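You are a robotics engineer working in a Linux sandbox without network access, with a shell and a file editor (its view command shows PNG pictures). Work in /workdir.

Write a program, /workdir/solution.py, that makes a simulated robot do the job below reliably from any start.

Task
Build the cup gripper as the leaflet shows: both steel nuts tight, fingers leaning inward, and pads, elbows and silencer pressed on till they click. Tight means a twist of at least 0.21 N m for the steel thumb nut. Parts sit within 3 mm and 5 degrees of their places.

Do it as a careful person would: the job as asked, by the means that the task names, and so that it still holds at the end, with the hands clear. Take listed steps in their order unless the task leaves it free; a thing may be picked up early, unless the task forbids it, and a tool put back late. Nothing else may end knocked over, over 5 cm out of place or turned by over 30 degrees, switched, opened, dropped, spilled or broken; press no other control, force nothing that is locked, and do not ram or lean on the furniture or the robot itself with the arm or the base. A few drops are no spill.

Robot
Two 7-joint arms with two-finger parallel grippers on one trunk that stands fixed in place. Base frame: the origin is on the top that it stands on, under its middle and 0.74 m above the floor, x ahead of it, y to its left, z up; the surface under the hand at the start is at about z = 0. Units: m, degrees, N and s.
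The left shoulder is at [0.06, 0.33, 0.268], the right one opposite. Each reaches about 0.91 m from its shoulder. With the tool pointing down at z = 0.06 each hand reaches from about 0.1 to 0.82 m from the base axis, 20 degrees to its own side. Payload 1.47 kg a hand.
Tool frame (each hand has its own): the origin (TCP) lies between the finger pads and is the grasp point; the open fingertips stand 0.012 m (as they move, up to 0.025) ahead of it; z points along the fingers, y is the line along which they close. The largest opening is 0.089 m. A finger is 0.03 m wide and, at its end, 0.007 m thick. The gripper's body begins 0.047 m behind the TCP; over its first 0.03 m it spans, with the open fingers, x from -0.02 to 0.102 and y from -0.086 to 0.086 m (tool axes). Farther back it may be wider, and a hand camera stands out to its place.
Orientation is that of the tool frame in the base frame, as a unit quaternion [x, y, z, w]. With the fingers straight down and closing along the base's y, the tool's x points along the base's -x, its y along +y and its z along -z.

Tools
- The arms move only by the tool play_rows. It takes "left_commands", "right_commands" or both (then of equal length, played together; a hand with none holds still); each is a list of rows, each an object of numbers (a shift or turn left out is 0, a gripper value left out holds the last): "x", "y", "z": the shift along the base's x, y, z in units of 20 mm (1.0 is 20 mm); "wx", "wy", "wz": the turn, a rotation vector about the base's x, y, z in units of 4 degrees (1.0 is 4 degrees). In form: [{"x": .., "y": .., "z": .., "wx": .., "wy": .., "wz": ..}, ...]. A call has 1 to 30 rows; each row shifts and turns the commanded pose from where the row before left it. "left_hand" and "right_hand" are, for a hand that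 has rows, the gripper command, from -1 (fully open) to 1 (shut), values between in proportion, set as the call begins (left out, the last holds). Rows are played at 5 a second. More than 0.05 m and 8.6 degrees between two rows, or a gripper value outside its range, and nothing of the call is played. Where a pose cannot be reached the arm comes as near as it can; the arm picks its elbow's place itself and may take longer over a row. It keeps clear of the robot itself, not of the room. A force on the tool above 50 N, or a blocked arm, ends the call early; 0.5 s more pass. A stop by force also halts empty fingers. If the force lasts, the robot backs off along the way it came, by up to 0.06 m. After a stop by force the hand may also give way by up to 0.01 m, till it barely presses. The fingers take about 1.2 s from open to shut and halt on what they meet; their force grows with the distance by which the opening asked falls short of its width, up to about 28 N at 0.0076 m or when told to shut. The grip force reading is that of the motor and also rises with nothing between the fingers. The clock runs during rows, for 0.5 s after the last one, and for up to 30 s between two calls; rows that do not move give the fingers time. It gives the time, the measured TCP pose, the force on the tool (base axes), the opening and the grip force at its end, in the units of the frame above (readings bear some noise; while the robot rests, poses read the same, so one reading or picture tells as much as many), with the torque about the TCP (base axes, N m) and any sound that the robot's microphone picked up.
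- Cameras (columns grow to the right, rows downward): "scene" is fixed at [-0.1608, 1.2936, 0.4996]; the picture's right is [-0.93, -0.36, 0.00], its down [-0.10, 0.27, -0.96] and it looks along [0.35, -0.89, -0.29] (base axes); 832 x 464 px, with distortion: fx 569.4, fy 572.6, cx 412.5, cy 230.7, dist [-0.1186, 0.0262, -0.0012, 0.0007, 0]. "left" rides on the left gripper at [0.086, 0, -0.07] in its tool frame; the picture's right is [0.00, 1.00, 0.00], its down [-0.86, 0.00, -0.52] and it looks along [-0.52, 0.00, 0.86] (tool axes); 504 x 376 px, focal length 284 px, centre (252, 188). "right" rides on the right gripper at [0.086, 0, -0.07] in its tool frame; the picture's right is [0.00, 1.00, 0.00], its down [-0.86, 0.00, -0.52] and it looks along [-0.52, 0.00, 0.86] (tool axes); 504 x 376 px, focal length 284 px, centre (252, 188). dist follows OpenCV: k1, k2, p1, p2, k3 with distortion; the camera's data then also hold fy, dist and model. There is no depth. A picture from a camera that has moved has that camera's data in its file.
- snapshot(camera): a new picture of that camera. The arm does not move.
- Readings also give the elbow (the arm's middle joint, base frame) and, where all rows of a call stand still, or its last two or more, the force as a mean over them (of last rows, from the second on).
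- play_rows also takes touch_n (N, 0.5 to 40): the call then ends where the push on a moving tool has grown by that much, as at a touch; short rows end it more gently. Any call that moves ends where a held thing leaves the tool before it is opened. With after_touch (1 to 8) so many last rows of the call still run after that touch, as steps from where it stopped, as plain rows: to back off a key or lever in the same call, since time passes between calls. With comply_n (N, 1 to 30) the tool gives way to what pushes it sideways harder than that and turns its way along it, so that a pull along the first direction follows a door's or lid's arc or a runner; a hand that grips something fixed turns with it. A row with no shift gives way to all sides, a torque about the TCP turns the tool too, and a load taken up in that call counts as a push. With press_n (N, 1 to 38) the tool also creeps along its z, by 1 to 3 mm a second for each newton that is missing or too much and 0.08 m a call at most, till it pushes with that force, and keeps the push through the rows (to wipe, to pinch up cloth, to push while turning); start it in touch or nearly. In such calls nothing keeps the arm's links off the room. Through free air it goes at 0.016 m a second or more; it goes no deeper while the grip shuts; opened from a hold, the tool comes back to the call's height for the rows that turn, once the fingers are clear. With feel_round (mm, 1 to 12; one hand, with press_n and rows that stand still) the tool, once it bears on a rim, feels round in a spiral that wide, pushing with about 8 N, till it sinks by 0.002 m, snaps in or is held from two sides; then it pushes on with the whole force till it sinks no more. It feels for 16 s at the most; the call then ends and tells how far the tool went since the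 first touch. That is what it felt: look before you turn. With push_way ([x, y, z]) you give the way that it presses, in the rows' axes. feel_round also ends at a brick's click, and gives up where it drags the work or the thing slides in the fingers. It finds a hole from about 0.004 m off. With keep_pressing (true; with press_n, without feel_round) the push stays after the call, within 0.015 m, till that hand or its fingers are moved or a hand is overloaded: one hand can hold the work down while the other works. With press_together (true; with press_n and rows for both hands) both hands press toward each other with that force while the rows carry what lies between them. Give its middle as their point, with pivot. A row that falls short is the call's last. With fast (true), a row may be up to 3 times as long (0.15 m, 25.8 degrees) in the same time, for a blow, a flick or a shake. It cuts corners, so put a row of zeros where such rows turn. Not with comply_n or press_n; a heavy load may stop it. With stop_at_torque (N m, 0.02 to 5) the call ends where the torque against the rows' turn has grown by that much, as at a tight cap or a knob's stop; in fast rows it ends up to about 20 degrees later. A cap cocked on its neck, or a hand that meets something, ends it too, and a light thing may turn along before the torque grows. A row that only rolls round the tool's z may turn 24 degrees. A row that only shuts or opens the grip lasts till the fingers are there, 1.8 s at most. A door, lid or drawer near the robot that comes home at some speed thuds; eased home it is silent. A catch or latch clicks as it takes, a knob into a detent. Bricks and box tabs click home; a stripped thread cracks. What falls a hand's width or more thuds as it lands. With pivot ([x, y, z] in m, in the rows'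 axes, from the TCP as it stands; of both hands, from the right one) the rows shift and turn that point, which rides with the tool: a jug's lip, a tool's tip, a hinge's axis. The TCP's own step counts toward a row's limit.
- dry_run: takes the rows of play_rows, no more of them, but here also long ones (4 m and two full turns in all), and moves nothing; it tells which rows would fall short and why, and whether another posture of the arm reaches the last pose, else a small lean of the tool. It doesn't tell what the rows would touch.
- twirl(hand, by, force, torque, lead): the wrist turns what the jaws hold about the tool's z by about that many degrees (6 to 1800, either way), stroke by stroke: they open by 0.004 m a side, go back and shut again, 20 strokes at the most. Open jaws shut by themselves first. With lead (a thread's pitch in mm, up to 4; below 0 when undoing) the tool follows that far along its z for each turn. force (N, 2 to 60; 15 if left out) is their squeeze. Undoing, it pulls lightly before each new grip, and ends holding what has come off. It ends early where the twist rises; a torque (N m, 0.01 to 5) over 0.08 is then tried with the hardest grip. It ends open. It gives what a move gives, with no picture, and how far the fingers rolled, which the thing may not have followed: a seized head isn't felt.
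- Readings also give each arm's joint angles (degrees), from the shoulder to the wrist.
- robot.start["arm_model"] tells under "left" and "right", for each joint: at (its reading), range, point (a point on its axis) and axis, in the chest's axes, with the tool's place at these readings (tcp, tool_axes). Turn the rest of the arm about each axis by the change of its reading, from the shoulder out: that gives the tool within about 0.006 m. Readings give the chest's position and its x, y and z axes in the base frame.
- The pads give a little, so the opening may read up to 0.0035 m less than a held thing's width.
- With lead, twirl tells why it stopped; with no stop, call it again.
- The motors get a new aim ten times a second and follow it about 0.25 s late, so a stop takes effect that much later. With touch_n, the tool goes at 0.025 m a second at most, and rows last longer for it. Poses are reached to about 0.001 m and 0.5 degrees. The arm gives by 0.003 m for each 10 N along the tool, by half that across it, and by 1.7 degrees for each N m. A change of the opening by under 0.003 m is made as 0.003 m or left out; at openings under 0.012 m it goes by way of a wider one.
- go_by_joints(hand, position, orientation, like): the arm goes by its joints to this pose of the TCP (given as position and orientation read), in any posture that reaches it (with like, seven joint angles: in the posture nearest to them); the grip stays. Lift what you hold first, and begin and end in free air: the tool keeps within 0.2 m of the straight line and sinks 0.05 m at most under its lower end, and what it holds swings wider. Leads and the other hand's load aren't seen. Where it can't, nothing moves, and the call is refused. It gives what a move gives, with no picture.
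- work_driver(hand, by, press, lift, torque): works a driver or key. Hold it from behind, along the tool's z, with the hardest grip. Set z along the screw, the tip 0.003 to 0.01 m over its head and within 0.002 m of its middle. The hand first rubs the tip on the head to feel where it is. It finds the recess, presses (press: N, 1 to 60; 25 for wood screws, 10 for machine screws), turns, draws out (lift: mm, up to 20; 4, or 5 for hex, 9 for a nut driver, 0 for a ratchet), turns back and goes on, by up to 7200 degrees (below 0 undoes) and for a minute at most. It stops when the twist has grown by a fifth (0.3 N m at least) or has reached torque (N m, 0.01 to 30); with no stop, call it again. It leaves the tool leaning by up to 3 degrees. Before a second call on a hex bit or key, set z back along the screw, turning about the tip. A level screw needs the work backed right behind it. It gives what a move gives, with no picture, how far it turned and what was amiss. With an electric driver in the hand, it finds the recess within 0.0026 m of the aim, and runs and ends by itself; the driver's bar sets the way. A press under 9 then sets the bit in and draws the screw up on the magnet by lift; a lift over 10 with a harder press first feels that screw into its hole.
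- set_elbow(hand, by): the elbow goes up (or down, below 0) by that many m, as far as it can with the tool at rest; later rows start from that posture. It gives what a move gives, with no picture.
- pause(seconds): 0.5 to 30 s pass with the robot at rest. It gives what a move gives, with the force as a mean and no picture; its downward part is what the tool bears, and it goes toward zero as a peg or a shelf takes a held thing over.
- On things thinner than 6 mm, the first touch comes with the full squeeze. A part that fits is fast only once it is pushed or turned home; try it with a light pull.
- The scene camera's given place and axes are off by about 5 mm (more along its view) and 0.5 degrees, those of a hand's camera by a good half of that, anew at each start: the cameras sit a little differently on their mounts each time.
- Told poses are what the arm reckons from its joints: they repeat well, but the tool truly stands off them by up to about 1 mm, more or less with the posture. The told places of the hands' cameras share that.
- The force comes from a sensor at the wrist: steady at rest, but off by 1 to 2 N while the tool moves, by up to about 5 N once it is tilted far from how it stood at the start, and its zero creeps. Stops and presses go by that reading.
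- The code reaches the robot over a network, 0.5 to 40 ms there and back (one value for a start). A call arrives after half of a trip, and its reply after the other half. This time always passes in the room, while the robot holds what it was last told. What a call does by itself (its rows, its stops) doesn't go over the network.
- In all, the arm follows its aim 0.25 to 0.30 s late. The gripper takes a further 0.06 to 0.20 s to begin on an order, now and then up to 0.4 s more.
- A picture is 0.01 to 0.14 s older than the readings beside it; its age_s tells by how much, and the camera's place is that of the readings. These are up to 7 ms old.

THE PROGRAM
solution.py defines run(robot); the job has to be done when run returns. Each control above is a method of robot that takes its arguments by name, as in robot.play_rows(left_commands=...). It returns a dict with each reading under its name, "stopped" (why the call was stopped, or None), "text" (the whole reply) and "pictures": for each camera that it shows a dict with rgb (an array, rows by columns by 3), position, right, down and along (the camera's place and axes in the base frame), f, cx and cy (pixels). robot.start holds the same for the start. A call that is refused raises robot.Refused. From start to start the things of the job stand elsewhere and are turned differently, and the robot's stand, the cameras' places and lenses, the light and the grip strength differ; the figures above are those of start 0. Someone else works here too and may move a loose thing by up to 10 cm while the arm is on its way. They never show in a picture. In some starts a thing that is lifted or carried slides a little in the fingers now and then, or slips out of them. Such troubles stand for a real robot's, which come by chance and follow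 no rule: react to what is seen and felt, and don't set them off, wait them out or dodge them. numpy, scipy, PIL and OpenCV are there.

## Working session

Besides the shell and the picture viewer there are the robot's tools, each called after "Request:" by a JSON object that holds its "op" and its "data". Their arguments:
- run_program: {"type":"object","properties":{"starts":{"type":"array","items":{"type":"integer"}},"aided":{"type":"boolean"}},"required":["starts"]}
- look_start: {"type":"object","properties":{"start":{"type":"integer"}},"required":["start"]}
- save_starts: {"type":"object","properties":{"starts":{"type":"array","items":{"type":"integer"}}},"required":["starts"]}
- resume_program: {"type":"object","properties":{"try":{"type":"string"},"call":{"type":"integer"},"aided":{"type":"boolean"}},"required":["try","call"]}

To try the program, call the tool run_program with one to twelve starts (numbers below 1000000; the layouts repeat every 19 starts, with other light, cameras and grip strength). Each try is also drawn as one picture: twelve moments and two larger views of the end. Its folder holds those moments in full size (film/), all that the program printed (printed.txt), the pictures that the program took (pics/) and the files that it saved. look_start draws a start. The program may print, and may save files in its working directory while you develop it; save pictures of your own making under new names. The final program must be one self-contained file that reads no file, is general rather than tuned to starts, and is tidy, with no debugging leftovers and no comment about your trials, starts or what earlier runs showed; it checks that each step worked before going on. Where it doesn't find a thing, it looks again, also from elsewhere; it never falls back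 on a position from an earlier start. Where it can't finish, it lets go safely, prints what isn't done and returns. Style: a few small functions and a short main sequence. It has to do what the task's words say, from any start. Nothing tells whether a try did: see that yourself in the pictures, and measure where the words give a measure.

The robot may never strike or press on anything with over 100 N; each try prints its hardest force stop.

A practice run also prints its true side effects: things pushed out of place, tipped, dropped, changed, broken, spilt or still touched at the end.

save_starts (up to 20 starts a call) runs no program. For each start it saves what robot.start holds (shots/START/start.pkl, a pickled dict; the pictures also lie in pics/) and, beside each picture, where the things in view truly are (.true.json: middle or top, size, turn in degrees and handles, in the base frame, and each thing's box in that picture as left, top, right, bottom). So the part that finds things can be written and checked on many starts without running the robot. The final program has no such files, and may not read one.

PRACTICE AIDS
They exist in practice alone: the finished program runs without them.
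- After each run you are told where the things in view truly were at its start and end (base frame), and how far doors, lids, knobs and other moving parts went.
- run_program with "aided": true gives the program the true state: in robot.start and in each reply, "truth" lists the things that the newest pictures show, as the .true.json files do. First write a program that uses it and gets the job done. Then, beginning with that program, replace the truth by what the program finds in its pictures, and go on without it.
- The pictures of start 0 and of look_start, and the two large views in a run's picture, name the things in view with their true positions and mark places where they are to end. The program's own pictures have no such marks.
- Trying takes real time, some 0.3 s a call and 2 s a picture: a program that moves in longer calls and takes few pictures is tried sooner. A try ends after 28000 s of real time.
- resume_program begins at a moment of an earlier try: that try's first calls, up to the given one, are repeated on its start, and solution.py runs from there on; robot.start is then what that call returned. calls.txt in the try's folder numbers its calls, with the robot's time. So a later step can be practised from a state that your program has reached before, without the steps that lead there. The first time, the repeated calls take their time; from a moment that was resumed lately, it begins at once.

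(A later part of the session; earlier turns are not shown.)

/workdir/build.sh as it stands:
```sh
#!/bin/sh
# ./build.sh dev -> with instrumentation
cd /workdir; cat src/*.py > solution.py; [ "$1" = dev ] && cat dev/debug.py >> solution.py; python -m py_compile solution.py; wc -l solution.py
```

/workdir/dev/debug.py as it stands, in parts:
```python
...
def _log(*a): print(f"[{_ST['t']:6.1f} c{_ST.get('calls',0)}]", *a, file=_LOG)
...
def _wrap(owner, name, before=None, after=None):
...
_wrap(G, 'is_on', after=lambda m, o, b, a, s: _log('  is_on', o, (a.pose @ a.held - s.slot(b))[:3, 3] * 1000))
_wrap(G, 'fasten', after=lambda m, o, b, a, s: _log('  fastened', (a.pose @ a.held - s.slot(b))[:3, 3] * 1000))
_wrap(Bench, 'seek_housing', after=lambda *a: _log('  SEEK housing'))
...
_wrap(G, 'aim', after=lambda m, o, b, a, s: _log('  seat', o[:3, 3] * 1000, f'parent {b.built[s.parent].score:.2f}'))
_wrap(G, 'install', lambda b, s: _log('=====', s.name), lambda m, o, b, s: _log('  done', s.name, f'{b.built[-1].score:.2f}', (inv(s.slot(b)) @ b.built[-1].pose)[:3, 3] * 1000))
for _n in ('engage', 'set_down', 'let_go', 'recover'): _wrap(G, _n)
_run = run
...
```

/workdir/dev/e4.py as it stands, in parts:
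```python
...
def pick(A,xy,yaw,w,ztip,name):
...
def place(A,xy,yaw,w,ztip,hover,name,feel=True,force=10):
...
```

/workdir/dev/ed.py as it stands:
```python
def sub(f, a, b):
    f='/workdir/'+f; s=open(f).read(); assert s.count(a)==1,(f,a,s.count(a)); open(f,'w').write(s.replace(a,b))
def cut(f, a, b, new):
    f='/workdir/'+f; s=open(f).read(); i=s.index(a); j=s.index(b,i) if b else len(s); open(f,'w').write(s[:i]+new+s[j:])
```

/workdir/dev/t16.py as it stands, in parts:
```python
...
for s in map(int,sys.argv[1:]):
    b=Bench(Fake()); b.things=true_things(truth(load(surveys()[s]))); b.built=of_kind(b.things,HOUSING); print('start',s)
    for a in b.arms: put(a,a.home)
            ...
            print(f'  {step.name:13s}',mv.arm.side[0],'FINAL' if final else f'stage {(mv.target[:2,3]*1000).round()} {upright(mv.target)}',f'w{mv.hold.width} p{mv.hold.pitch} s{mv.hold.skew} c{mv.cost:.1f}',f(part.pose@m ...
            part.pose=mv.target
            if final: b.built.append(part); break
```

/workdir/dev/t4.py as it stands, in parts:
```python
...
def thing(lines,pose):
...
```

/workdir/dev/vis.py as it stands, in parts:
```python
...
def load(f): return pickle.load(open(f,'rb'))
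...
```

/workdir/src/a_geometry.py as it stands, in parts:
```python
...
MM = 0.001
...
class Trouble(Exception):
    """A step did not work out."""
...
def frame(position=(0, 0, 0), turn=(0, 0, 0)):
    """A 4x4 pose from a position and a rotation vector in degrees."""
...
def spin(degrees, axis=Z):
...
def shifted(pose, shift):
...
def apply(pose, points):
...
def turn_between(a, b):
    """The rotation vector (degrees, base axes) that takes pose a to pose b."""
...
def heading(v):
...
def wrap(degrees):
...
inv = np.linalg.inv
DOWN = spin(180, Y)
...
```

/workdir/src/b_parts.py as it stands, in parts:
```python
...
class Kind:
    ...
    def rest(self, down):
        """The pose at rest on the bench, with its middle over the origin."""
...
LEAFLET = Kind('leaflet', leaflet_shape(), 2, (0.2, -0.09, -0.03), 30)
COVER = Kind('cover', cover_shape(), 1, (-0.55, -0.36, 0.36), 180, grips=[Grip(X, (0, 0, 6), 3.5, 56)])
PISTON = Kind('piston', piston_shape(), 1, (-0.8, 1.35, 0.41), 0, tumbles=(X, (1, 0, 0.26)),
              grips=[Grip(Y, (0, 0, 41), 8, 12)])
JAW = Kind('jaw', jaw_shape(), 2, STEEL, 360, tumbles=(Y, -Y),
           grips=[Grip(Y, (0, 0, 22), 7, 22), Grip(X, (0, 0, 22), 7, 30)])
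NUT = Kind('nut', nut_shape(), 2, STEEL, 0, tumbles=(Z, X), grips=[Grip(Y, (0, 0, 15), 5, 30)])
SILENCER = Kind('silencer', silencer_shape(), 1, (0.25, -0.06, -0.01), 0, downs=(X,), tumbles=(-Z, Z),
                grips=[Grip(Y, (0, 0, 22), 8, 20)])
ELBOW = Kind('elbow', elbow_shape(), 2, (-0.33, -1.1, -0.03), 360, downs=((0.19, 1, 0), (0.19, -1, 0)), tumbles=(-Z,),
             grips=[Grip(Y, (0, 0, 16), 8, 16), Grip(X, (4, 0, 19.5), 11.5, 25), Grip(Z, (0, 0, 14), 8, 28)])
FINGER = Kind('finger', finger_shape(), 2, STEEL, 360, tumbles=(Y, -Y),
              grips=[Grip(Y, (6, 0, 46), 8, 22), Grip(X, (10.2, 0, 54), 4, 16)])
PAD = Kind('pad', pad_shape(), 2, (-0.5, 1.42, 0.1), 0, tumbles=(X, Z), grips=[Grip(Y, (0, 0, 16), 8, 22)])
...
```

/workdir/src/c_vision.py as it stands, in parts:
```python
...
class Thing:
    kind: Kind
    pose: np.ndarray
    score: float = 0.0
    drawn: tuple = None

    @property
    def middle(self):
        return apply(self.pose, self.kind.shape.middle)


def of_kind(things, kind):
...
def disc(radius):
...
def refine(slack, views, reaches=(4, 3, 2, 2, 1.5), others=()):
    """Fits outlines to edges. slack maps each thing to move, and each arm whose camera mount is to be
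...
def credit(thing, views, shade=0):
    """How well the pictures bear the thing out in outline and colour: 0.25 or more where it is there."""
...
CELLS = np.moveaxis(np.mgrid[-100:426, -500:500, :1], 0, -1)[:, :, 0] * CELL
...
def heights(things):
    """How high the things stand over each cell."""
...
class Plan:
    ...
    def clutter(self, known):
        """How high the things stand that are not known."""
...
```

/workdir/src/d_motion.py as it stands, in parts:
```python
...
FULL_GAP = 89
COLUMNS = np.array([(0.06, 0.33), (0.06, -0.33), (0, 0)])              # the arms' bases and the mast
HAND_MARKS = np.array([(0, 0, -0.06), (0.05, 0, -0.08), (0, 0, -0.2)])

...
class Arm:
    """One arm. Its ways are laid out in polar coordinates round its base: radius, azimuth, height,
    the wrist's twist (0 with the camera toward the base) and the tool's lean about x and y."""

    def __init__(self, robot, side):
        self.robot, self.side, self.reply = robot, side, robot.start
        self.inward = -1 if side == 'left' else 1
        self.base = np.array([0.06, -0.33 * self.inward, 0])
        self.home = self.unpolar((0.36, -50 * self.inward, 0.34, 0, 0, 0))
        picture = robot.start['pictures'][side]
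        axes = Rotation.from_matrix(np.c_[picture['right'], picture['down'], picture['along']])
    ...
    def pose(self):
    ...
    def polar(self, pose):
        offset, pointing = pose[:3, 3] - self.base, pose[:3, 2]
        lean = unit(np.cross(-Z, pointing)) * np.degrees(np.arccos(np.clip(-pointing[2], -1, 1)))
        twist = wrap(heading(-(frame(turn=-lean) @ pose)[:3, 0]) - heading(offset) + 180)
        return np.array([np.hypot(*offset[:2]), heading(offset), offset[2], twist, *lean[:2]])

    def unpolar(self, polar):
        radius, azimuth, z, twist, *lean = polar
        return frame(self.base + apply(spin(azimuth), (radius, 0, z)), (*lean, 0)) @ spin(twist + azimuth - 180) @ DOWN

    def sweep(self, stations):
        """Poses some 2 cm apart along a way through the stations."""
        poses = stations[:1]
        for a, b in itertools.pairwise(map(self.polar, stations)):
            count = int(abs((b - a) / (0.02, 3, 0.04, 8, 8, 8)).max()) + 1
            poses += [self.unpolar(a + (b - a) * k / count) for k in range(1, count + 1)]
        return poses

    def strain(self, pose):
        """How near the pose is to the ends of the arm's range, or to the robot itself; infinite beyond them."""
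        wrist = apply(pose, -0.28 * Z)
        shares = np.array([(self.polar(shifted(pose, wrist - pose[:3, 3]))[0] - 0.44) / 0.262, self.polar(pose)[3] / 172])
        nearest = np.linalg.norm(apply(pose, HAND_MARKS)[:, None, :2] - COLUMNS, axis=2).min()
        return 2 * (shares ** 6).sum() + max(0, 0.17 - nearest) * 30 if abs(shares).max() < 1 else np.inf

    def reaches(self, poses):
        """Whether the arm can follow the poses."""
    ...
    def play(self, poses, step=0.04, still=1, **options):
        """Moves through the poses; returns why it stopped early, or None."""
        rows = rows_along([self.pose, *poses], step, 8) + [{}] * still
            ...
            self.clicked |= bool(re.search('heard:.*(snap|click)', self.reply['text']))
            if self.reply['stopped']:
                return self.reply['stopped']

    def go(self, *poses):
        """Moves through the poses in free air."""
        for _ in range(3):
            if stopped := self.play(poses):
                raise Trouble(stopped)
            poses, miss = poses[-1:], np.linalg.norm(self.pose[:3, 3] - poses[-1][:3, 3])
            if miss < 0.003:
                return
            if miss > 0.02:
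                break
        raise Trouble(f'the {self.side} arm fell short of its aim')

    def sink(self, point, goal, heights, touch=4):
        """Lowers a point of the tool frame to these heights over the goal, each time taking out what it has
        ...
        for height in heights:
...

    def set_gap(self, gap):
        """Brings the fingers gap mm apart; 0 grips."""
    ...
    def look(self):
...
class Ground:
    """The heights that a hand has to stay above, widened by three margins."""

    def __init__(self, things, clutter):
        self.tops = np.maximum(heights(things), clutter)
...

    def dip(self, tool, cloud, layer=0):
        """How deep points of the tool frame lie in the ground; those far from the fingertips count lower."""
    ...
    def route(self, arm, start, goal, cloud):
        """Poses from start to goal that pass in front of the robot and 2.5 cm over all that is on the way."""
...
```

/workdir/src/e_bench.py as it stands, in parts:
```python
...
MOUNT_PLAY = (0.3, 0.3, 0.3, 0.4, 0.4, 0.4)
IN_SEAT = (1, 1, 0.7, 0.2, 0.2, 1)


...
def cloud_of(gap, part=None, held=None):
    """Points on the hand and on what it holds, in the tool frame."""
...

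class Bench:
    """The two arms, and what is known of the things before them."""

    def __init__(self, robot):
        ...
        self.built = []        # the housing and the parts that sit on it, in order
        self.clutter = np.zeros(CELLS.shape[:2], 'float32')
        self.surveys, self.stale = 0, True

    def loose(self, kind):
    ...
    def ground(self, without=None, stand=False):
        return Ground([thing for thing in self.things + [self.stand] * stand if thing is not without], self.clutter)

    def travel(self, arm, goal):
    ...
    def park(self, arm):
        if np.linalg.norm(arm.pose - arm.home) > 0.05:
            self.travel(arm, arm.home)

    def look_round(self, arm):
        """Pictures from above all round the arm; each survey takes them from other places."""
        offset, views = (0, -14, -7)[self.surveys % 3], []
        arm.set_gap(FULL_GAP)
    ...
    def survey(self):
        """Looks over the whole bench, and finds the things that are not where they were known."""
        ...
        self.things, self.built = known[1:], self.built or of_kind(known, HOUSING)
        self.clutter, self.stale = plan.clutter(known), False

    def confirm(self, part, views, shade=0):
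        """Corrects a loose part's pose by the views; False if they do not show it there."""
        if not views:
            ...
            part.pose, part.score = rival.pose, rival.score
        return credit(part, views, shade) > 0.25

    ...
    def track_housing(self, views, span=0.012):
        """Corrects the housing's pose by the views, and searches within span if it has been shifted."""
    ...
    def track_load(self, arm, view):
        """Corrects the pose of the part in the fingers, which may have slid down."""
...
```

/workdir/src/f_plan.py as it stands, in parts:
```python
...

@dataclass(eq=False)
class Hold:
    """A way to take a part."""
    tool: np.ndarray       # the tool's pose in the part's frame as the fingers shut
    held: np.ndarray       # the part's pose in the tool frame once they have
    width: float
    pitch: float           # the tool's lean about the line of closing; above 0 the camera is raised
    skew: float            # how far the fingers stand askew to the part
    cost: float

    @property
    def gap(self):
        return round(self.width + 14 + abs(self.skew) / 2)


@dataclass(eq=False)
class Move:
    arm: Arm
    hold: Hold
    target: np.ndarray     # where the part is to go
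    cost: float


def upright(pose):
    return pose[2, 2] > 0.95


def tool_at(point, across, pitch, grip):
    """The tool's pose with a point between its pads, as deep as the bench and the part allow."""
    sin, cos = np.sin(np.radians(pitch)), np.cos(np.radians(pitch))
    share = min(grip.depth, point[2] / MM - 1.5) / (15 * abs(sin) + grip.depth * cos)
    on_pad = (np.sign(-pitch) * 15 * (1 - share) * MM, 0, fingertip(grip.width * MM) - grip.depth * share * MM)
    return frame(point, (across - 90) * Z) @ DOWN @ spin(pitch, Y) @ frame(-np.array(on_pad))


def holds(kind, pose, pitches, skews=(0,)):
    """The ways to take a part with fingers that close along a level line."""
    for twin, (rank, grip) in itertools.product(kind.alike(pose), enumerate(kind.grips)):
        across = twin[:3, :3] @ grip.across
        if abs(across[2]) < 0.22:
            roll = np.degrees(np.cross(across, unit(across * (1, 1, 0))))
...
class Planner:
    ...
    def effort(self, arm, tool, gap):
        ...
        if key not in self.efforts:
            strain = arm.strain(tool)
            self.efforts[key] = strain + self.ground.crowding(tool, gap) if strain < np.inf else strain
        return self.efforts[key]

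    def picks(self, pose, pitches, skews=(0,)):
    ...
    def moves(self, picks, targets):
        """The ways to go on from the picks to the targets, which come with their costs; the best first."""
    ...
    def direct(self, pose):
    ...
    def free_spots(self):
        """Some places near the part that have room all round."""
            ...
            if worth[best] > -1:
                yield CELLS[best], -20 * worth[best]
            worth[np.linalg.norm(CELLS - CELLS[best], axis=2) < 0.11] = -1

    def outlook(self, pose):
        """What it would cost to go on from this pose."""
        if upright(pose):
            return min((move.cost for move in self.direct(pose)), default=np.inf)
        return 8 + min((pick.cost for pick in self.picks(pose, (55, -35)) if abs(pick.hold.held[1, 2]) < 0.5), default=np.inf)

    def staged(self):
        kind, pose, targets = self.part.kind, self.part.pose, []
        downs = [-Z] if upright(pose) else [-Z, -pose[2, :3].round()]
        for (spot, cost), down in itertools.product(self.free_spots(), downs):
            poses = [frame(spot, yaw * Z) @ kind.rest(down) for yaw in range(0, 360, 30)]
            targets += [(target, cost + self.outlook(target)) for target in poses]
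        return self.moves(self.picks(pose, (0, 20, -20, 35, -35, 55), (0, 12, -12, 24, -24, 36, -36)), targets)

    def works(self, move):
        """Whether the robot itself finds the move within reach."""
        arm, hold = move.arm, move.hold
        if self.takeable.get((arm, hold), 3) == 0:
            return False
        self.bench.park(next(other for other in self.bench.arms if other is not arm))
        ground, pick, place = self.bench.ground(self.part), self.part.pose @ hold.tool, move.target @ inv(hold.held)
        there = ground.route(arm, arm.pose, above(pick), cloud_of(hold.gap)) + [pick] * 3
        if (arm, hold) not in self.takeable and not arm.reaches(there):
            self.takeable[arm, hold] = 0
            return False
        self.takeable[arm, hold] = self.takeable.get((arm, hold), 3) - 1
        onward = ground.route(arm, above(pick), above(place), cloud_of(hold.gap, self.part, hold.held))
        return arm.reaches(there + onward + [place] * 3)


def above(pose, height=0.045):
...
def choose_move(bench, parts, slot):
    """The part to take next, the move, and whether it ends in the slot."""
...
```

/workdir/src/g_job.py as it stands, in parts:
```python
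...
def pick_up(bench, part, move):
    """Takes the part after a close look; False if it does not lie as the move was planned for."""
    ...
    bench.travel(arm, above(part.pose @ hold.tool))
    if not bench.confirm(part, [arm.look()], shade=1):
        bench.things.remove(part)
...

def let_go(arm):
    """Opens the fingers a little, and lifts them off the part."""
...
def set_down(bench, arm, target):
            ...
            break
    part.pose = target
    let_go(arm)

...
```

```bash
cd /workdir && python - <<'E'
exec(open('dev/ed.py').read())
f='src/d_motion.py'
sub(f,"HAND_MARKS = np.array([(0, 0, -0.06), (0.05, 0, -0.08), (0, 0, -0.2)])","HAND_MARKS = np.array([(0, 0, -0.06), (0.05, 0, -0.08), (0, 0, -0.2), (0, 0, -0.3)])")
sub(f,"and the tool's lean about x and y.","and the tool's lean about the radius and across it.")
cut(f,"        twist = wrap(","    def sweep","""        twist = wrap(heading(-(frame(turn=-lean) @ pose)[:3, 0]) - heading(offset) + 180)
        return np.array([np.hypot(*offset[:2]), heading(offset), offset[2], twist, *apply(spin(-heading(offset)), lean)[:2]])

    def unpolar(self, polar):
        radius, azimuth, z, twist, *lean = polar
        return frame(self.base, azimuth * Z) @ frame((radius, 0, z), (*lean, 0)) @ spin(twist - 180) @ DOWN

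""")
sub(f,"max(0, 0.17 - nearest) * 30","max(0, 0.18 - nearest) * 90")
sub(f,"""            if self.reply['stopped']:
                return""","""            if 'out of reach' in self.reply['text']:
                return f'the {self.side} arm fell short of its aim'
            if self.reply['stopped']:
                return""")
cut(f,"    def go(self","    def sink",'''    def go(self, *poses):
        """Moves through the poses in free air."""
        if stopped := self.play(poses):
            raise Trouble(stopped)

    def go_home_by_joints(self):
        """For when no straight way leads out of the posture."""
        self.play([shifted(self.pose, max(0.3 - self.pose[2, 3], 0) * Z)])
        turn = Rotation.from_matrix(self.home[:3, :3]).as_quat()
        self.reply = self.robot.go_by_joints(hand=self.side, position=self.home[:3, 3].tolist(), orientation=turn.tolist())

''')
cut(f,"    def __init__(self, things, clutter)","    def dip",'''    def __init__(self, things, clutter, fringe):
        sure = np.maximum(heights(things), clutter)
        self.tops = np.maximum(sure, fringe)
        self.layers = [cv2.dilate(tops, disc(cells)) for tops, cells in ((self.tops, 7), (self.tops, 4), (sure, 2))]

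''')
f='src/e_bench.py'
sub(f,"        self.clutter = np.zeros(CELLS.shape[:2], 'float32')\n","        self.clutter = self.fringe = np.zeros(CELLS.shape[:2], 'float32')\n        self.shunned = []      # where a hand has been in trouble\n")
sub(f,"        return Ground([thing for thing in self.things + [self.stand] * stand if thing is not without], self.clutter)","        things = [thing for thing in self.things + [self.stand] * stand if thing is not without]\n        return Ground(things, self.clutter, self.fringe)")
sub(f,"""            self.travel(arm, arm.home)
""","""            try:
                self.travel(arm, arm.home)
            except Trouble:
                arm.go_home_by_joints()
""")
sub(f,"""        self.clutter, self.stale = plan.clutter(known), False
""","""        self.clutter, self.stale = plan.clutter(known), False
        if self.surveys == 1 and self.built:
            self.fringe = fringe(self.things)
""")
sub(f,"class Bench:",'''def fringe(things):
    """Heights to allow for to both sides of the job's parts, where others' things may stand unseen."""
    sides = [thing.middle[1] for thing in things if thing.kind is not LEAFLET]
    return np.float32(0.1) * ((CELLS[..., 1] < min(sides) - 0.065) | (CELLS[..., 1] > max(sides) + 0.065))


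class Bench:''')
sub(f,"    def confirm(self, part, views, shade=0):","    def confirm(self, part, views):")
sub(f,"return credit(part, views, shade) > 0.25","return credit(part, views, shade=1) > 0.17")
sub(f,"IN_SEAT = (1, 1, 0.7, 0.2, 0.2, 1)","IN_SEAT = (1, 1, 0.7, 0.2, 0.2, 1)\nNEAR_SEAT = (2, 2, 2, 0.3, 0.3, 5)")
f='src/f_plan.py'
sub(f,"""            strain = arm.strain(tool)
""","""            strain = arm.strain(tool) + sum(6 for pose in self.bench.shunned if np.linalg.norm(pose - tool) < 0.4
                                            and np.linalg.norm((pose - tool)[:2, 3]) < 0.02)
""")
sub(f,"""        downs = [-Z] if upright(pose) else [-Z, -pose[2, :3].round()]
""","""        downs = [-Z] if upright(pose) else [X] if pose[2, 2] < -0.95 else [-Z, -pose[2, :3].round()]
""")
cut(f,"        there = ground.route(","        self.takeable[arm, hold] = self","""        there = ground.route(arm, arm.pose, above(pick), cloud_of(hold.gap)) + [pick] * 3
        back = ground.route(arm, above(pick), arm.home, cloud_of(hold.gap))
        if (arm, hold) not in self.takeable and not arm.reaches(there + back):
            self.takeable[arm, hold] = 0
            return False
""")
f='src/g_job.py'
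sub(f,"[arm.look()], shade=1)","[arm.look()])")
cut(f,"@dataclass\nclass Step",None,'''@dataclass
class Step:
    name: str
    kind: Kind
    place: tuple           # in mm, in the housing's frame
    yaw: float = 0
    parent: int = 0        # what it sits on: 0 is the housing, 1 the part of the first step, and so on

    def ideal(self, bench):
        return bench.built[0].pose @ frame(np.array(self.place) * MM, self.yaw * Z)

    def slot(self, bench):
        """Where the part goes on; its parent may stand a little off its own place."""
        if not self.parent:
            return self.ideal(bench)
        return bench.built[self.parent].pose @ inv(STEPS[self.parent - 1].ideal(bench)) @ self.ideal(bench)


STEPS = [
    Step('piston', PISTON, (0, 0, 6)),
    Step('right jaw', JAW, (0, -44, 24), 90),
    Step('left jaw', JAW, (0, 44, 24), -90),
    Step('cover', COVER, (0, 0, 36)),
    Step('right nut', NUT, (0, -100, 48)),
    Step('left nut', NUT, (0, 100, 48)),
    Step('silencer', SILENCER, (-50.3, 0, 16)),
    Step('right elbow', ELBOW, (-50.3, -48.2, 16), 180),
    Step('left elbow', ELBOW, (-50.3, 48.2, 16), 180),
    Step('right finger', FINGER, (0, -44, 54), 90, parent=2),
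    Step('left finger', FINGER, (0, 44, 54), -90, parent=3),
    Step('right pad', PAD, (0, -33.8, 112), parent=10),
    Step('left pad', PAD, (0, 33.8, 112), parent=11),
]
PUSH_FITS = SILENCER, ELBOW, PAD
THREAD_PITCH = 1.25        # mm
NUT_TORQUE = 0.28          # N m; 0.21 counts as tight


def standoff(bench, arm, step):
    """How far the part in the fingers is above its seat."""
    return (arm.pose @ arm.held)[2, 3] - step.slot(bench)[2, 3]


def aim(bench, arm, step):
    """The step's slot, from a look at it and at the part in the fingers."""
    view = arm.look()
    bench.track_load(arm, view)
    bench.track_housing([view])
    if step.parent:
        refine({bench.built[step.parent]: IN_SEAT}, [view], others=bench.things)
    return step.slot(bench)


def is_on(bench, arm, step):
    """Whether the part in the fingers has gone into its slot; it may have slid, so the picture has the last word."""
    allowed = 0.011 if step.kind is NUT else 0.0035
    if standoff(bench, arm, step) > allowed:
        bench.track_load(arm, arm.look())
    return standoff(bench, arm, step) < allowed


def coax(bench, arm, step):
    """Pushes gently while the part makes headway, and feels round once it bears on a rim; True if it went on."""
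    stalls = 0
    while not is_on(bench, arm, step):
        if stalls == 2:
            return False
        height = arm.pose[2, 3]
        arm.play([], still=5, press_n=9, **(dict(feel_round=3) if stalls else {}))
        stalls = stalls + 1 if height - arm.pose[2, 3] < 0.0015 else 0
    return True


def engage(bench, arm, step, target):
    """Brings the part in the fingers down into its slot."""
    turn, arm.clicked = inv(step.slot(bench)) @ target, False
    rim = bench.ground(arm.load).dip(target, arm.load.kind.shape.cloud, 2)
    for _ in range(3):
        bench.travel(arm, above(target @ inv(arm.held), rim + 0.025))
        target = aim(bench, arm, step) @ turn
        arm.go(above(target @ inv(arm.held), rim + 0.02))
        arm.sink(arm.held[:3, 3], target[:3, 3], (rim + 0.012, rim + 0.006, rim + 0.002, -0.003))
        if coax(bench, arm, step):
            arm.load.pose = step.ideal(bench) @ turn
            return
        arm.go(above(arm.pose, rim + 0.02))
    raise Trouble(f'the {step.name} does not go on')


def screw_tight(bench, arm, step):
    """Turns the nut down till the twist rises at its seat; one that binds sooner is backed off and run on again."""
    for _ in range(8):
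        arm.reply = arm.robot.twirl(hand=arm.side, by=900, force=15, torque=NUT_TORQUE, lead=THREAD_PITCH)
        if 'torque asked' in str(arm.reply['stopped']):
            if standoff(bench, arm, step) < 0.004:
                return True
            arm.reply = arm.robot.twirl(hand=arm.side, by=-360, force=25, lead=-THREAD_PITCH)
    return False


def click_home(arm):
    """Presses harder and harder till the part clicks."""
    for force in (10, 15, 19, 23, 28, 34):
        if not arm.clicked:
            arm.play([], still=4, press_n=force)
    return arm.clicked


def fasten(bench, arm, step):
    """Makes the engaged part fast, and lets go of it; False if it did not tighten or click."""
    if step.kind is NUT:
        fast = screw_tight(bench, arm, step)
    else:
        fast = step.kind not in PUSH_FITS or click_home(arm)
        if step.kind is JAW or step.parent:     # a push makes the jaws creep along their pocket
            point = arm.held[:3, 3]
            arm.sink(point, np.r_[step.ideal(bench)[:2, 3], apply(arm.pose, point)[2]], (0.0003, 0.0003))
    let_go(arm)
    return fast


def sits_well(bench, arm, step, part):
    """Looks, if need be from two places, whether the part is in its slot."""
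    seat = inv(step.ideal(bench)) @ part.pose
    for retreat in (0, 0.04):
        if retreat:
            bench.travel(arm, above(arm.pose @ frame(-retreat * X), retreat))
        view = arm.look()
        bench.track_housing([view])
        part.pose = ideal = step.ideal(bench) @ seat
        refine({part: NEAR_SEAT}, [view], others=bench.things)
        if part.score > 0.15 and np.linalg.norm((part.pose - ideal)[:3, 3]) < 0.003:
            return True
    return False


def recover(bench):
    """Empties the hands after a trouble, and parks them; a part still held goes back to where it lay."""
    bench.stale = True
    for arm in bench.arms:
        arm.play([], still=5)
        bench.shunned.append(arm.pose)
        if arm.load and arm.opening < 0.005:
            bench.things.remove(arm.load)
            arm.load = None
        if arm.load:
            set_down(bench, arm, arm.origin)
        elif arm.reply[arm.side + '_grip_force'] > 5:
            arm.set_gap(min(arm.opening / MM + 12, FULL_GAP))
        bench.park(arm)


def fetch(bench, step):
    """Gets a part for the step into a hand that can put it on; returns that move."""
    for _ in range(10):
        if bench.stale or not bench.built or len(of_kind(bench.things, step.kind)) < step.kind.count:
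            bench.survey()
            continue
        part, move, final = choose_move(bench, bench.loose(step.kind), step.slot(bench))
        if pick_up(bench, part, move):
            if final:
                return move
            set_down(bench, move.arm, move.target)
    return None


def install(bench, step):
    """Does one step, and starts it afresh after a trouble; False if it cannot be done."""
    for _ in range(6):
        try:
            move = fetch(bench, step)
            if not move:
                return False
            arm, part = move.arm, move.arm.load
            engage(bench, arm, step, move.target)
            bench.built.append(part)
            return fasten(bench, arm, step) and sits_well(bench, arm, step, part)
        except Trouble as trouble:
            print(f'{step.name}: {trouble}')
            recover(bench)
            if len(bench.built) > STEPS.index(step) + 1:
                return True
    return False


def run(robot):
    bench, todo = Bench(robot), list(STEPS)
    try:
        while todo and install(bench, todo[0]):
            todo.pop(0)
        for arm in bench.arms:
            bench.park(arm)
    except (Trouble, robot.Refused) as trouble:
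        print(f'Giving up: {trouble}')
    print('Not done: ' + ', '.join(step.name for step in todo) if todo else 'The gripper is built.')
''')
f='dev/debug.py'
sub(f,"_wrap(G, 'fasten', after=lambda m, o, b, a, s: _log('  fastened', (a.pose @ a.held - s.slot(b))[:3, 3] * 1000))","_wrap(G, 'let_go', lambda a: _log('  release', (a.pose @ a.held - a.load.pose)[:3, 3] * 1000))")
sub(f,"_log('  done', s.name, f'{b.built[-1].score:.2f}', (inv(s.slot(b)) @ b.built[-1].pose)[:3, 3] * 1000))","_log('  done', o, s.name, *([f'{b.built[-1].score:.2f}', (b.built[-1].pose - s.ideal(b))[:3, 3] * 1000, f'yaw {(turn_between(s.ideal(b), b.built[-1].pose)[2] + 90) % 180 - 90:.1f}' if s.kind.sweep else ''] if b.built else [])))")
sub(f,"('engage', 'set_down', 'let_go', 'recover')","('engage', 'set_down', 'recover')")
E
./build.sh dev; export OMP_NUM_THREADS=1 OPENBLAS_NUM_THREADS=1
sed -i 's/b.built=of_kind(b.things,HOUSING);/b.built=of_kind(b.things,HOUSING); b.fringe=fringe(b.things);/; s/^            print(f/            (not final or mv.cost>3.5) and print(f/' dev/t16.py; time python dev/t16.py 22 0 23 35 2>&1 | cut -c1-130
```

```text
1469 solution.py
start 22
  left jaw      l FINAL w22 p0 s0 c4.4 [556 -81  40  43] [319 -52  64 -38] 0s
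  left nut      l stage [ 372. -136.] True w30 p55 s0 c2.8 [676 -80  36 -70] [550 -55  36 -35] 1s
  silencer      l stage [500. 222.] True w20 p-35 s0 c5.1 [342 -11  31  62] [438 -16  28  46] 3s
  right elbow   l stage [348. 220.] True w25 p55 s0 c4.1 [ 157  -40   28 -132] [326 -19  31  19] 6s
  left elbow    r stage [338. 234.] False w28 p20 s0 c10.8 [455  78  30  56] [632  63  30  -3] 3s
  left elbow    l stage [338. 234.] False w25 p0 s0 c8.9 [312 -20  26 -10] [312 -20  26 -10] 3s
  left elbow    l stage [338. 234.] False w25 p0 s0 c8.9 [312 -20  26 -10] [312 -20  26 -10] 4s
  left elbow    l stage [338. 234.] False w25 p0 s0 c8.9 [312 -20  26 -10] [312 -20  26 -10] 3s
start 0
  silencer      l stage [414. 236.] True w20 p-35 s0 c8.1 [ 261   21   31 -135] [361 -12  28 -78] 2s
  right elbow   l stage [418. 408.] False w25 p20 s0 c9.5 [432   9  30 -72] [386  11  30 -11] 4s
  right elbow   l stage [430. 400.] True w25 p55 s0 c5.7 [396  11  28 169] [397  11  31 -11] 4s
  left elbow    r stage [154. 114.] False w28 p35 s0 c12.2 [578  76  30  85] [438  77  29  73] 1s
  left elbow    r stage [154. 114.] False w25 p-20 s0 c9.5 [436  79  30 -19] [436  79  30 -19] 4s
  left elbow    r stage [154. 114.] False w25 p-20 s0 c9.5 [436  79  30 -19] [436  79  30 -19] 4s
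  left elbow    r stage [154. 114.] False w25 p-20 s0 c9.5 [436  79  30 -19] [436  79  30 -19] 4s
  left finger   r FINAL w16 p0 s0 c6.1 [570  80  75 -50] [602  66 129 -66] 0s
start 23
  right jaw     r stage [248. -26.] True w30 p0 s0 c-0.7 [425  60  40  25] [357  58  40 -58] 3s
  left jaw      l FINAL w30 p0 s0 c7.6 [386 -79  40  56] [267 -22  64  22] 0s
  silencer      l stage [ 448. -120.] True w20 p-35 s0 c5.7 [128   4  31  26] [581 -51  28  51] 1s
  right elbow   l stage [438. 364.] False w25 p0 s0 c9.2 [425   6  26 -80] [374   2  26 -92] 4s
  right elbow   l stage [436. 182.] True w25 p55 s0 c4.0 [374   0  28  90] [393 -19  31 109] 4s
  left elbow    l stage [432. 312.] False w25 p0 s24 c16.1 [302 -11  26  12] [365   0  26 -60] 1s
  left elbow    l stage [436. 108.] True w25 p55 s0 c7.2 [360   2  28 -62] [423 -28  31 118] 3s
start 35
  piston        r FINAL w12 p0 s0 c5.1 [621  78  58  -2] [415  62  64  -2] 0s
  right jaw     r stage [ 264. -179.] True w30 p55 s0 c1.8 [402  82  41 119] [259  34  41 116] 2s
  left jaw      r stage [ 378. -183.] True w22 p55 s0 c2.5 [289  78  42  98] [352  23  42  97] 1s
  silencer      l stage [379. 182.] False w20 p-20 s0 c13.4 [115 -77  31 -36] [335 -23  31 -37] 2s
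  silencer      l stage [370. 198.] True w20 p-35 s0 c4.4 [329 -22  31 142] [346 -26  28 116] 3s
  right elbow   r stage [ 248. -181.] True w25 p55 s-12 c7.1 [496  81  28 -87] [260  39  31  -9] 7s
  left elbow    r stage [296. 268.] False w25 p20 s0 c9.5 [658  69  30  -7] [629  67  30  53] 3s
  left elbow    r stage [ 306. -176.] True w25 p55 s0 c4.2 [621  66  28  54] [309  31  31 -31] 3s
real	1m26.689s
user	1m25.968s
sys	0m0.699s
```

```bash
cd /workdir && python - <<'E'
exec(open('dev/ed.py').read())
f='src/f_plan.py'
cut(f,"    def outlook(self","    def works",'''    def outlook(self, pose):
        """What it would cost to go on from this pose: to the slot, or from lying to standing."""
        if upright(pose):
            return min((move.cost for move in self.direct(pose)), default=np.inf)
        return min((pick.cost for pick in self.picks(pose, (55, -35)) if abs(pick.hold.held[1, 2]) < 0.5), default=np.inf)

    def rests(self, down, spots):
        poses = [(frame(spot, yaw * Z) @ self.part.kind.rest(down), cost) for spot, cost in spots for yaw in range(0, 360, 30)]
        return [(pose, cost + self.outlook(pose)) for pose, cost in poses]

    def staged(self):
        """The moves that stand the part on a free spot, or lay it there so that it can be stood up next."""
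        pose, spots = self.part.pose, list(self.free_spots())
        targets = self.rests(-Z, spots)
        if not upright(pose):
            detour = 6 + 6 * self.part.shifts + min((cost for _, cost in targets), default=0)
            down = X if pose[2, 2] < -0.95 else -pose[2, :3].round()
            targets += [(target, cost + detour) for target, cost in self.rests(down, spots)]
        return self.moves(self.picks(pose, (0, 20, -20, 35, -35, 55), (0, 12, -12, 24, -24, 36, -36)), targets)

''')
sub(f,"yield CELLS[best], -20 * worth[best]","yield CELLS[best], 2 - 20 * worth[best]")
sub('src/c_vision.py',"    drawn: tuple = None\n","    shifts: int = 0        # how often it has been set down on its way\n    drawn: tuple = None    # its heights over the bench, kept while it stays\n")
sub('src/g_job.py',"    part.pose = target\n    let_go","    part.pose, part.shifts = target, part.shifts + 1\n    let_go")
sub('dev/t16.py',"part.pose=mv.target","part.pose=mv.target; part.shifts+=1")
E
export OMP_NUM_THREADS=1 OPENBLAS_NUM_THREADS=1
(python dev/t16.py 22 0 2 20 23 24 25 26 27 > /tmp/a.txt 2>&1 &  python dev/t16.py 28 29 30 31 32 33 34 35 36 37 > /tmp/b.txt 2>&1; wait); cat /tmp/a.txt /tmp/b.txt | awk '/^start/ {printf "\n%s:", $2; next} /!!/ {printf " FAIL %s;", $0; next} {s=$0; sub(/\[[^]]*\] \[[^]]*\] [0-9]+s$/,"",s); gsub(/ +/," ",s); sub(/stage \[[^]]*\]/,"",s); sub(/right |left /,"",s); sub(/True/,"U",s); sub(/False/,"L",s); printf "%s;", s}' | sed 's/  */ /g'
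```

```text
22: jaw l FINAL w22 p0 s0 c4.4 ; nut l U w30 p55 s0 c4.8 ; silencer l U w20 p-35 s0 c7.1 ; elbow l U w25 p55 s0 c6.1 ; elbow r L w28 p20 s0 c14.3 ; elbow l U w25 p55 s24 c11.1 ;
0: silencer l U w20 p-35 s0 c10.1 ; elbow l L w25 p20 s0 c12.7 ; elbow l U w25 p55 s0 c7.7 ; elbow r L w28 p35 s0 c15.6 ; elbow r L w25 p-20 s0 c18.6 ; elbow r L w25 p-20 s0 c24.6 ; elbow r L w25 p-20 s0 c30.6 ; finger r FINAL w16 p0 s0 c6.1 ;
2: nut r U w30 p-20 s0 c1.3 ; nut l FINAL w30 p0 s0 c5.4 ; silencer r U w20 p-35 s0 c7.2 ; silencer l FINAL w20 p0 s0 c4.0 ; elbow l U w25 p55 s0 c7.1 ; elbow r FINAL w16 p0 s0 c4.4 ; elbow r U w25 p55 s0 c6.8 ;
20: jaw r FINAL w22 p0 s0 c6.0 ; silencer l U w20 p-35 s-12 c6.7 ; elbow l L w25 p20 s0 c13.2 ; elbow l U w25 p55 s0 c9.1 ; elbow l L w25 p0 s0 c16.3 ; elbow l U w25 p55 s0 c9.2 ; pad r U w22 p-35 s0 c6.1 ;
23: jaw r U w30 p0 s0 c1.3 ; jaw l FINAL w30 p0 s0 c7.6 ; silencer l U w20 p-35 s0 c7.7 ; elbow l L w25 p0 s0 c12.5 ; elbow l U w25 p55 s0 c6.0 ; elbow l L w25 p0 s24 c19.6 ; elbow l U w25 p55 s0 c9.2 ;
24: nut l FINAL w30 p0 s0 c4.1 ; silencer l U w20 p-35 s0 c7.5 ; elbow r L w25 p20 s0 c13.0 ; elbow l U w25 p55 s-12 c7.8 ; elbow l L w25 p-20 s0 c13.2 ; elbow r U w25 p55 s36 c16.5 ; finger r FINAL w22 p0 s0 c3.9 ;
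25: jaw l FINAL w22 p0 s0 c3.7 ; silencer r U w20 p55 s24 c9.6 ; elbow r L w25 p20 s0 c12.7 ; elbow l L w28 p35 s0 c18.0 ; elbow r U w25 p55 s0 c5.6 ; elbow l L w25 p0 s0 c18.7 ; elbow l U w25 p55 s0 c9.5 ; finger l FINAL w22 p0 s0 c4.3 ; finger l FINAL w22 p0 s0 c4.5 ;
26: jaw l FINAL w22 p0 s0 c8.7 ; silencer r U w20 p55 s-36 c14.5 ; elbow r U w25 p55 s0 c5.5 ; elbow l L w25 p0 s0 c12.1 ; elbow l U w25 p55 s0 c5.7 ;
27: jaw l FINAL w22 p0 s0 c4.6 ; nut l FINAL w30 p0 s0 c5.7 ; silencer l U w20 p-35 s0 c7.8 ; elbow r U w25 p55 s12 c8.7 ; elbow l U w25 p55 s0 c10.3 ;
28: silencer l U w20 p-35 s0 c7.1 ; elbow l L w25 p0 s0 c12.1 ; elbow l U w25 p55 s-12 c15.7 ; elbow l L w25 p35 s0 c16.4 ; elbow r U w25 p55 s0 c5.7 ; finger l FINAL w22 p0 s0 c5.4 ;
29: silencer r L w20 p-20 s-36 c25.0 ; silencer l L w20 p0 s0 c16.3 ; silencer l U w20 p-35 s0 c4.8 ; elbow r U w25 p55 s-12 c12.1 ; elbow r L w28 p20 s0 c14.3 ; elbow r U w25 p55 s-12 c7.8 ; finger r U w22 p-35 s0 c1.4 ; finger l U w16 p55 s0 c4.7 ;
30: jaw l U w22 p55 s0 c3.1 ; jaw l U w30 p55 s0 c5.9 ; silencer l U w20 p-35 s0 c4.2 ; elbow l U w25 p55 s0 c9.1 ; elbow r L w25 p0 s0 c12.6 ; elbow r U w25 p55 s-12 c11.7 ; finger r FINAL w16 p0 s0 c5.8 ;
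31: silencer l U w20 p55 s0 c4.7 ; elbow r U w25 p55 s0 c7.8 ; elbow l L w25 p0 s0 c12.4 ; elbow l L w25 p0 s0 c18.4 ; elbow l L w25 p0 s0 c24.4 ; elbow l L w25 p0 s0 c30.4 ;
32: jaw l FINAL w22 p0 s0 c3.6 ; jaw l FINAL w22 p0 s0 c6.0 ; silencer l U w20 p-35 s0 c4.2 ; elbow l U w25 p55 s24 c10.1 ; elbow r L w25 p-20 s-24 c24.6 ; elbow r L w25 p0 s0 c18.0 ; elbow r U w25 p55 s-24 c12.2 ; finger l U w16 p-35 s36 c13.3 ;
33: silencer l L w20 p-20 s0 c12.6 ; silencer r U w20 p-35 s-24 c14.0 ; elbow r U w25 p55 s0 c6.5 ; elbow r L w25 p0 s0 c12.0 ; elbow l U w25 p55 s12 c11.2 ; pad r FINAL w22 p0 s0 c4.0 ;
34: nut l FINAL w30 p0 s0 c4.1 ; silencer l U w20 p-35 s-24 c9.3 ; elbow l U w25 p55 s0 c8.9 ; elbow r U w25 p55 s-24 c12.8 ;
35: piston r FINAL w12 p0 s0 c5.1 ; jaw r U w30 p55 s0 c3.8 ; jaw r U w22 p55 s0 c4.5 ; silencer l L w20 p-20 s0 c16.9 ; silencer l U w20 p-35 s0 c6.4 ; elbow r U w25 p55 s-12 c9.1 ; elbow r U w25 p55 s-24 c12.3 ;
36: jaw l FINAL w22 p0 s0 c5.4 ; silencer l U w20 p-35 s0 c9.5 ; elbow r U w25 p55 s24 c12.2 ; elbow r L w28 p55 s0 c18.9 ; elbow r L w25 p0 s0 c17.9 ; elbow r L w25 p0 s0 c23.9 ; elbow r L w25 p0 s0 c29.9 ; pad r U w22 p-35 s0 c7.9 ;
37: silencer l U w20 p-35 s24 c8.5 ; elbow l U w25 p55 s-36 c12.7 ; elbow r L w25 p0 s0 c12.4 ; elbow r U w25 p55 s-12 c10.8 ;
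```

```bash
cd /workdir && python - <<'E'
exec(open('dev/ed.py').read())
sub('src/f_plan.py',"if abs(pick.hold.held[1, 2]) < 0.5)","if pick.hold.held[2, 2] < -0.5)")
E
cat > dev/plan19.sh <<'E'
#!/bin/bash
cd /workdir; export OMP_NUM_THREADS=1 OPENBLAS_NUM_THREADS=1
(python dev/t16.py 22 0 2 20 23 24 25 26 27 > /tmp/a.txt 2>&1 &  python dev/t16.py 28 29 30 31 32 33 34 35 36 37 > /tmp/b.txt 2>&1; wait); cat /tmp/a.txt /tmp/b.txt | grep -v FINAL | awk '/^start/ {printf "\n%s:", $2; next} /!!/ {printf " FAIL %s;", $0; next} {s=$0; sub(/\[[^]]*\] \[[^]]*\] [0-9]+s$/,"",s); gsub(/ +/," ",s); sub(/stage \[[^]]*\]/,"",s); sub(/right |left /,"",s); sub(/True/,"U",s); sub(/False/,"L",s); sub(/ w.* c/,"",s); sub(/ [lr] /,"",s); printf "%s;", s}' | sed 's/  */ /g'
E
chmod +x dev/plan19.sh; dev/plan19.sh; ./build.sh dev
```

```text
22: nut U4.8 ; silencer U7.1 ; elbow U6.1 ; elbow L14.3 ; elbow U11.1 ;
0: silencer U10.1 ; elbow L12.7 ; elbow U7.7 ; elbow L15.8 ; elbow U10.4 ;
2: nut U1.3 ; silencer U7.2 ; elbow U7.1 ; elbow U6.8 ;
20: silencer U6.7 ; elbow L13.5 ; elbow U8.6 ; elbow L16.4 ; elbow U11.0 ; pad U6.1 ;
23: jaw U1.3 ; silencer U7.7 ; elbow L12.5 ; elbow U6.0 ; elbow L19.8 ; elbow U7.0 ;
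24: silencer U7.5 ; elbow L13.0 ; elbow U7.8 ; elbow L13.5 ; elbow U8.5 ;
25: silencer U9.6 ; elbow L12.7 ; elbow U10.7 ; elbow L18.1 ; elbow U5.6 ;
26: silencer U14.5 ; elbow U5.5 ; elbow L12.1 ; elbow U5.7 ;
27: silencer U7.8 ; elbow U8.7 ; elbow U10.3 ;
28: silencer U7.1 ; elbow L12.2 ; elbow U11.5 ; elbow L16.4 ; elbow U5.7 ;
29: silencer L25.3 ; silencer U4.1 ; elbow U12.1 ; elbow L14.3 ; elbow U7.8 ; finger U1.4 ; finger U4.7 ;
30: jaw U3.1 ; jaw U5.9 ; silencer U4.2 ; elbow U9.1 ; elbow L12.7 ; elbow U9.2 ;
31: silencer U4.7 ; elbow U7.8 ; elbow L12.5 ; elbow U7.8 ;
32: silencer U4.2 ; elbow U10.1 ; elbow L24.6 ; elbow L18.0 ; elbow L24.0 ; elbow L30.0 ; finger U13.4 ;
33: silencer L12.8 ; silencer U4.0 ; elbow U6.5 ; elbow L12.2 ; elbow U5.6 ;
34: silencer U9.3 ; elbow U8.9 ; elbow U12.8 ;
35: jaw U3.8 ; jaw U4.5 ; silencer L17.1 ; silencer U4.1 ; elbow U9.1 ; elbow U12.3 ;
36: silencer U9.5 ; elbow U12.2 ; elbow L20.4 ; elbow U6.6 ; pad U8.9 ;
37: silencer U8.5 ; elbow U12.7 ; elbow L12.4 ; elbow L18.6 ; elbow L24.6 ; elbow L30.6 ;1476 solution.py
```

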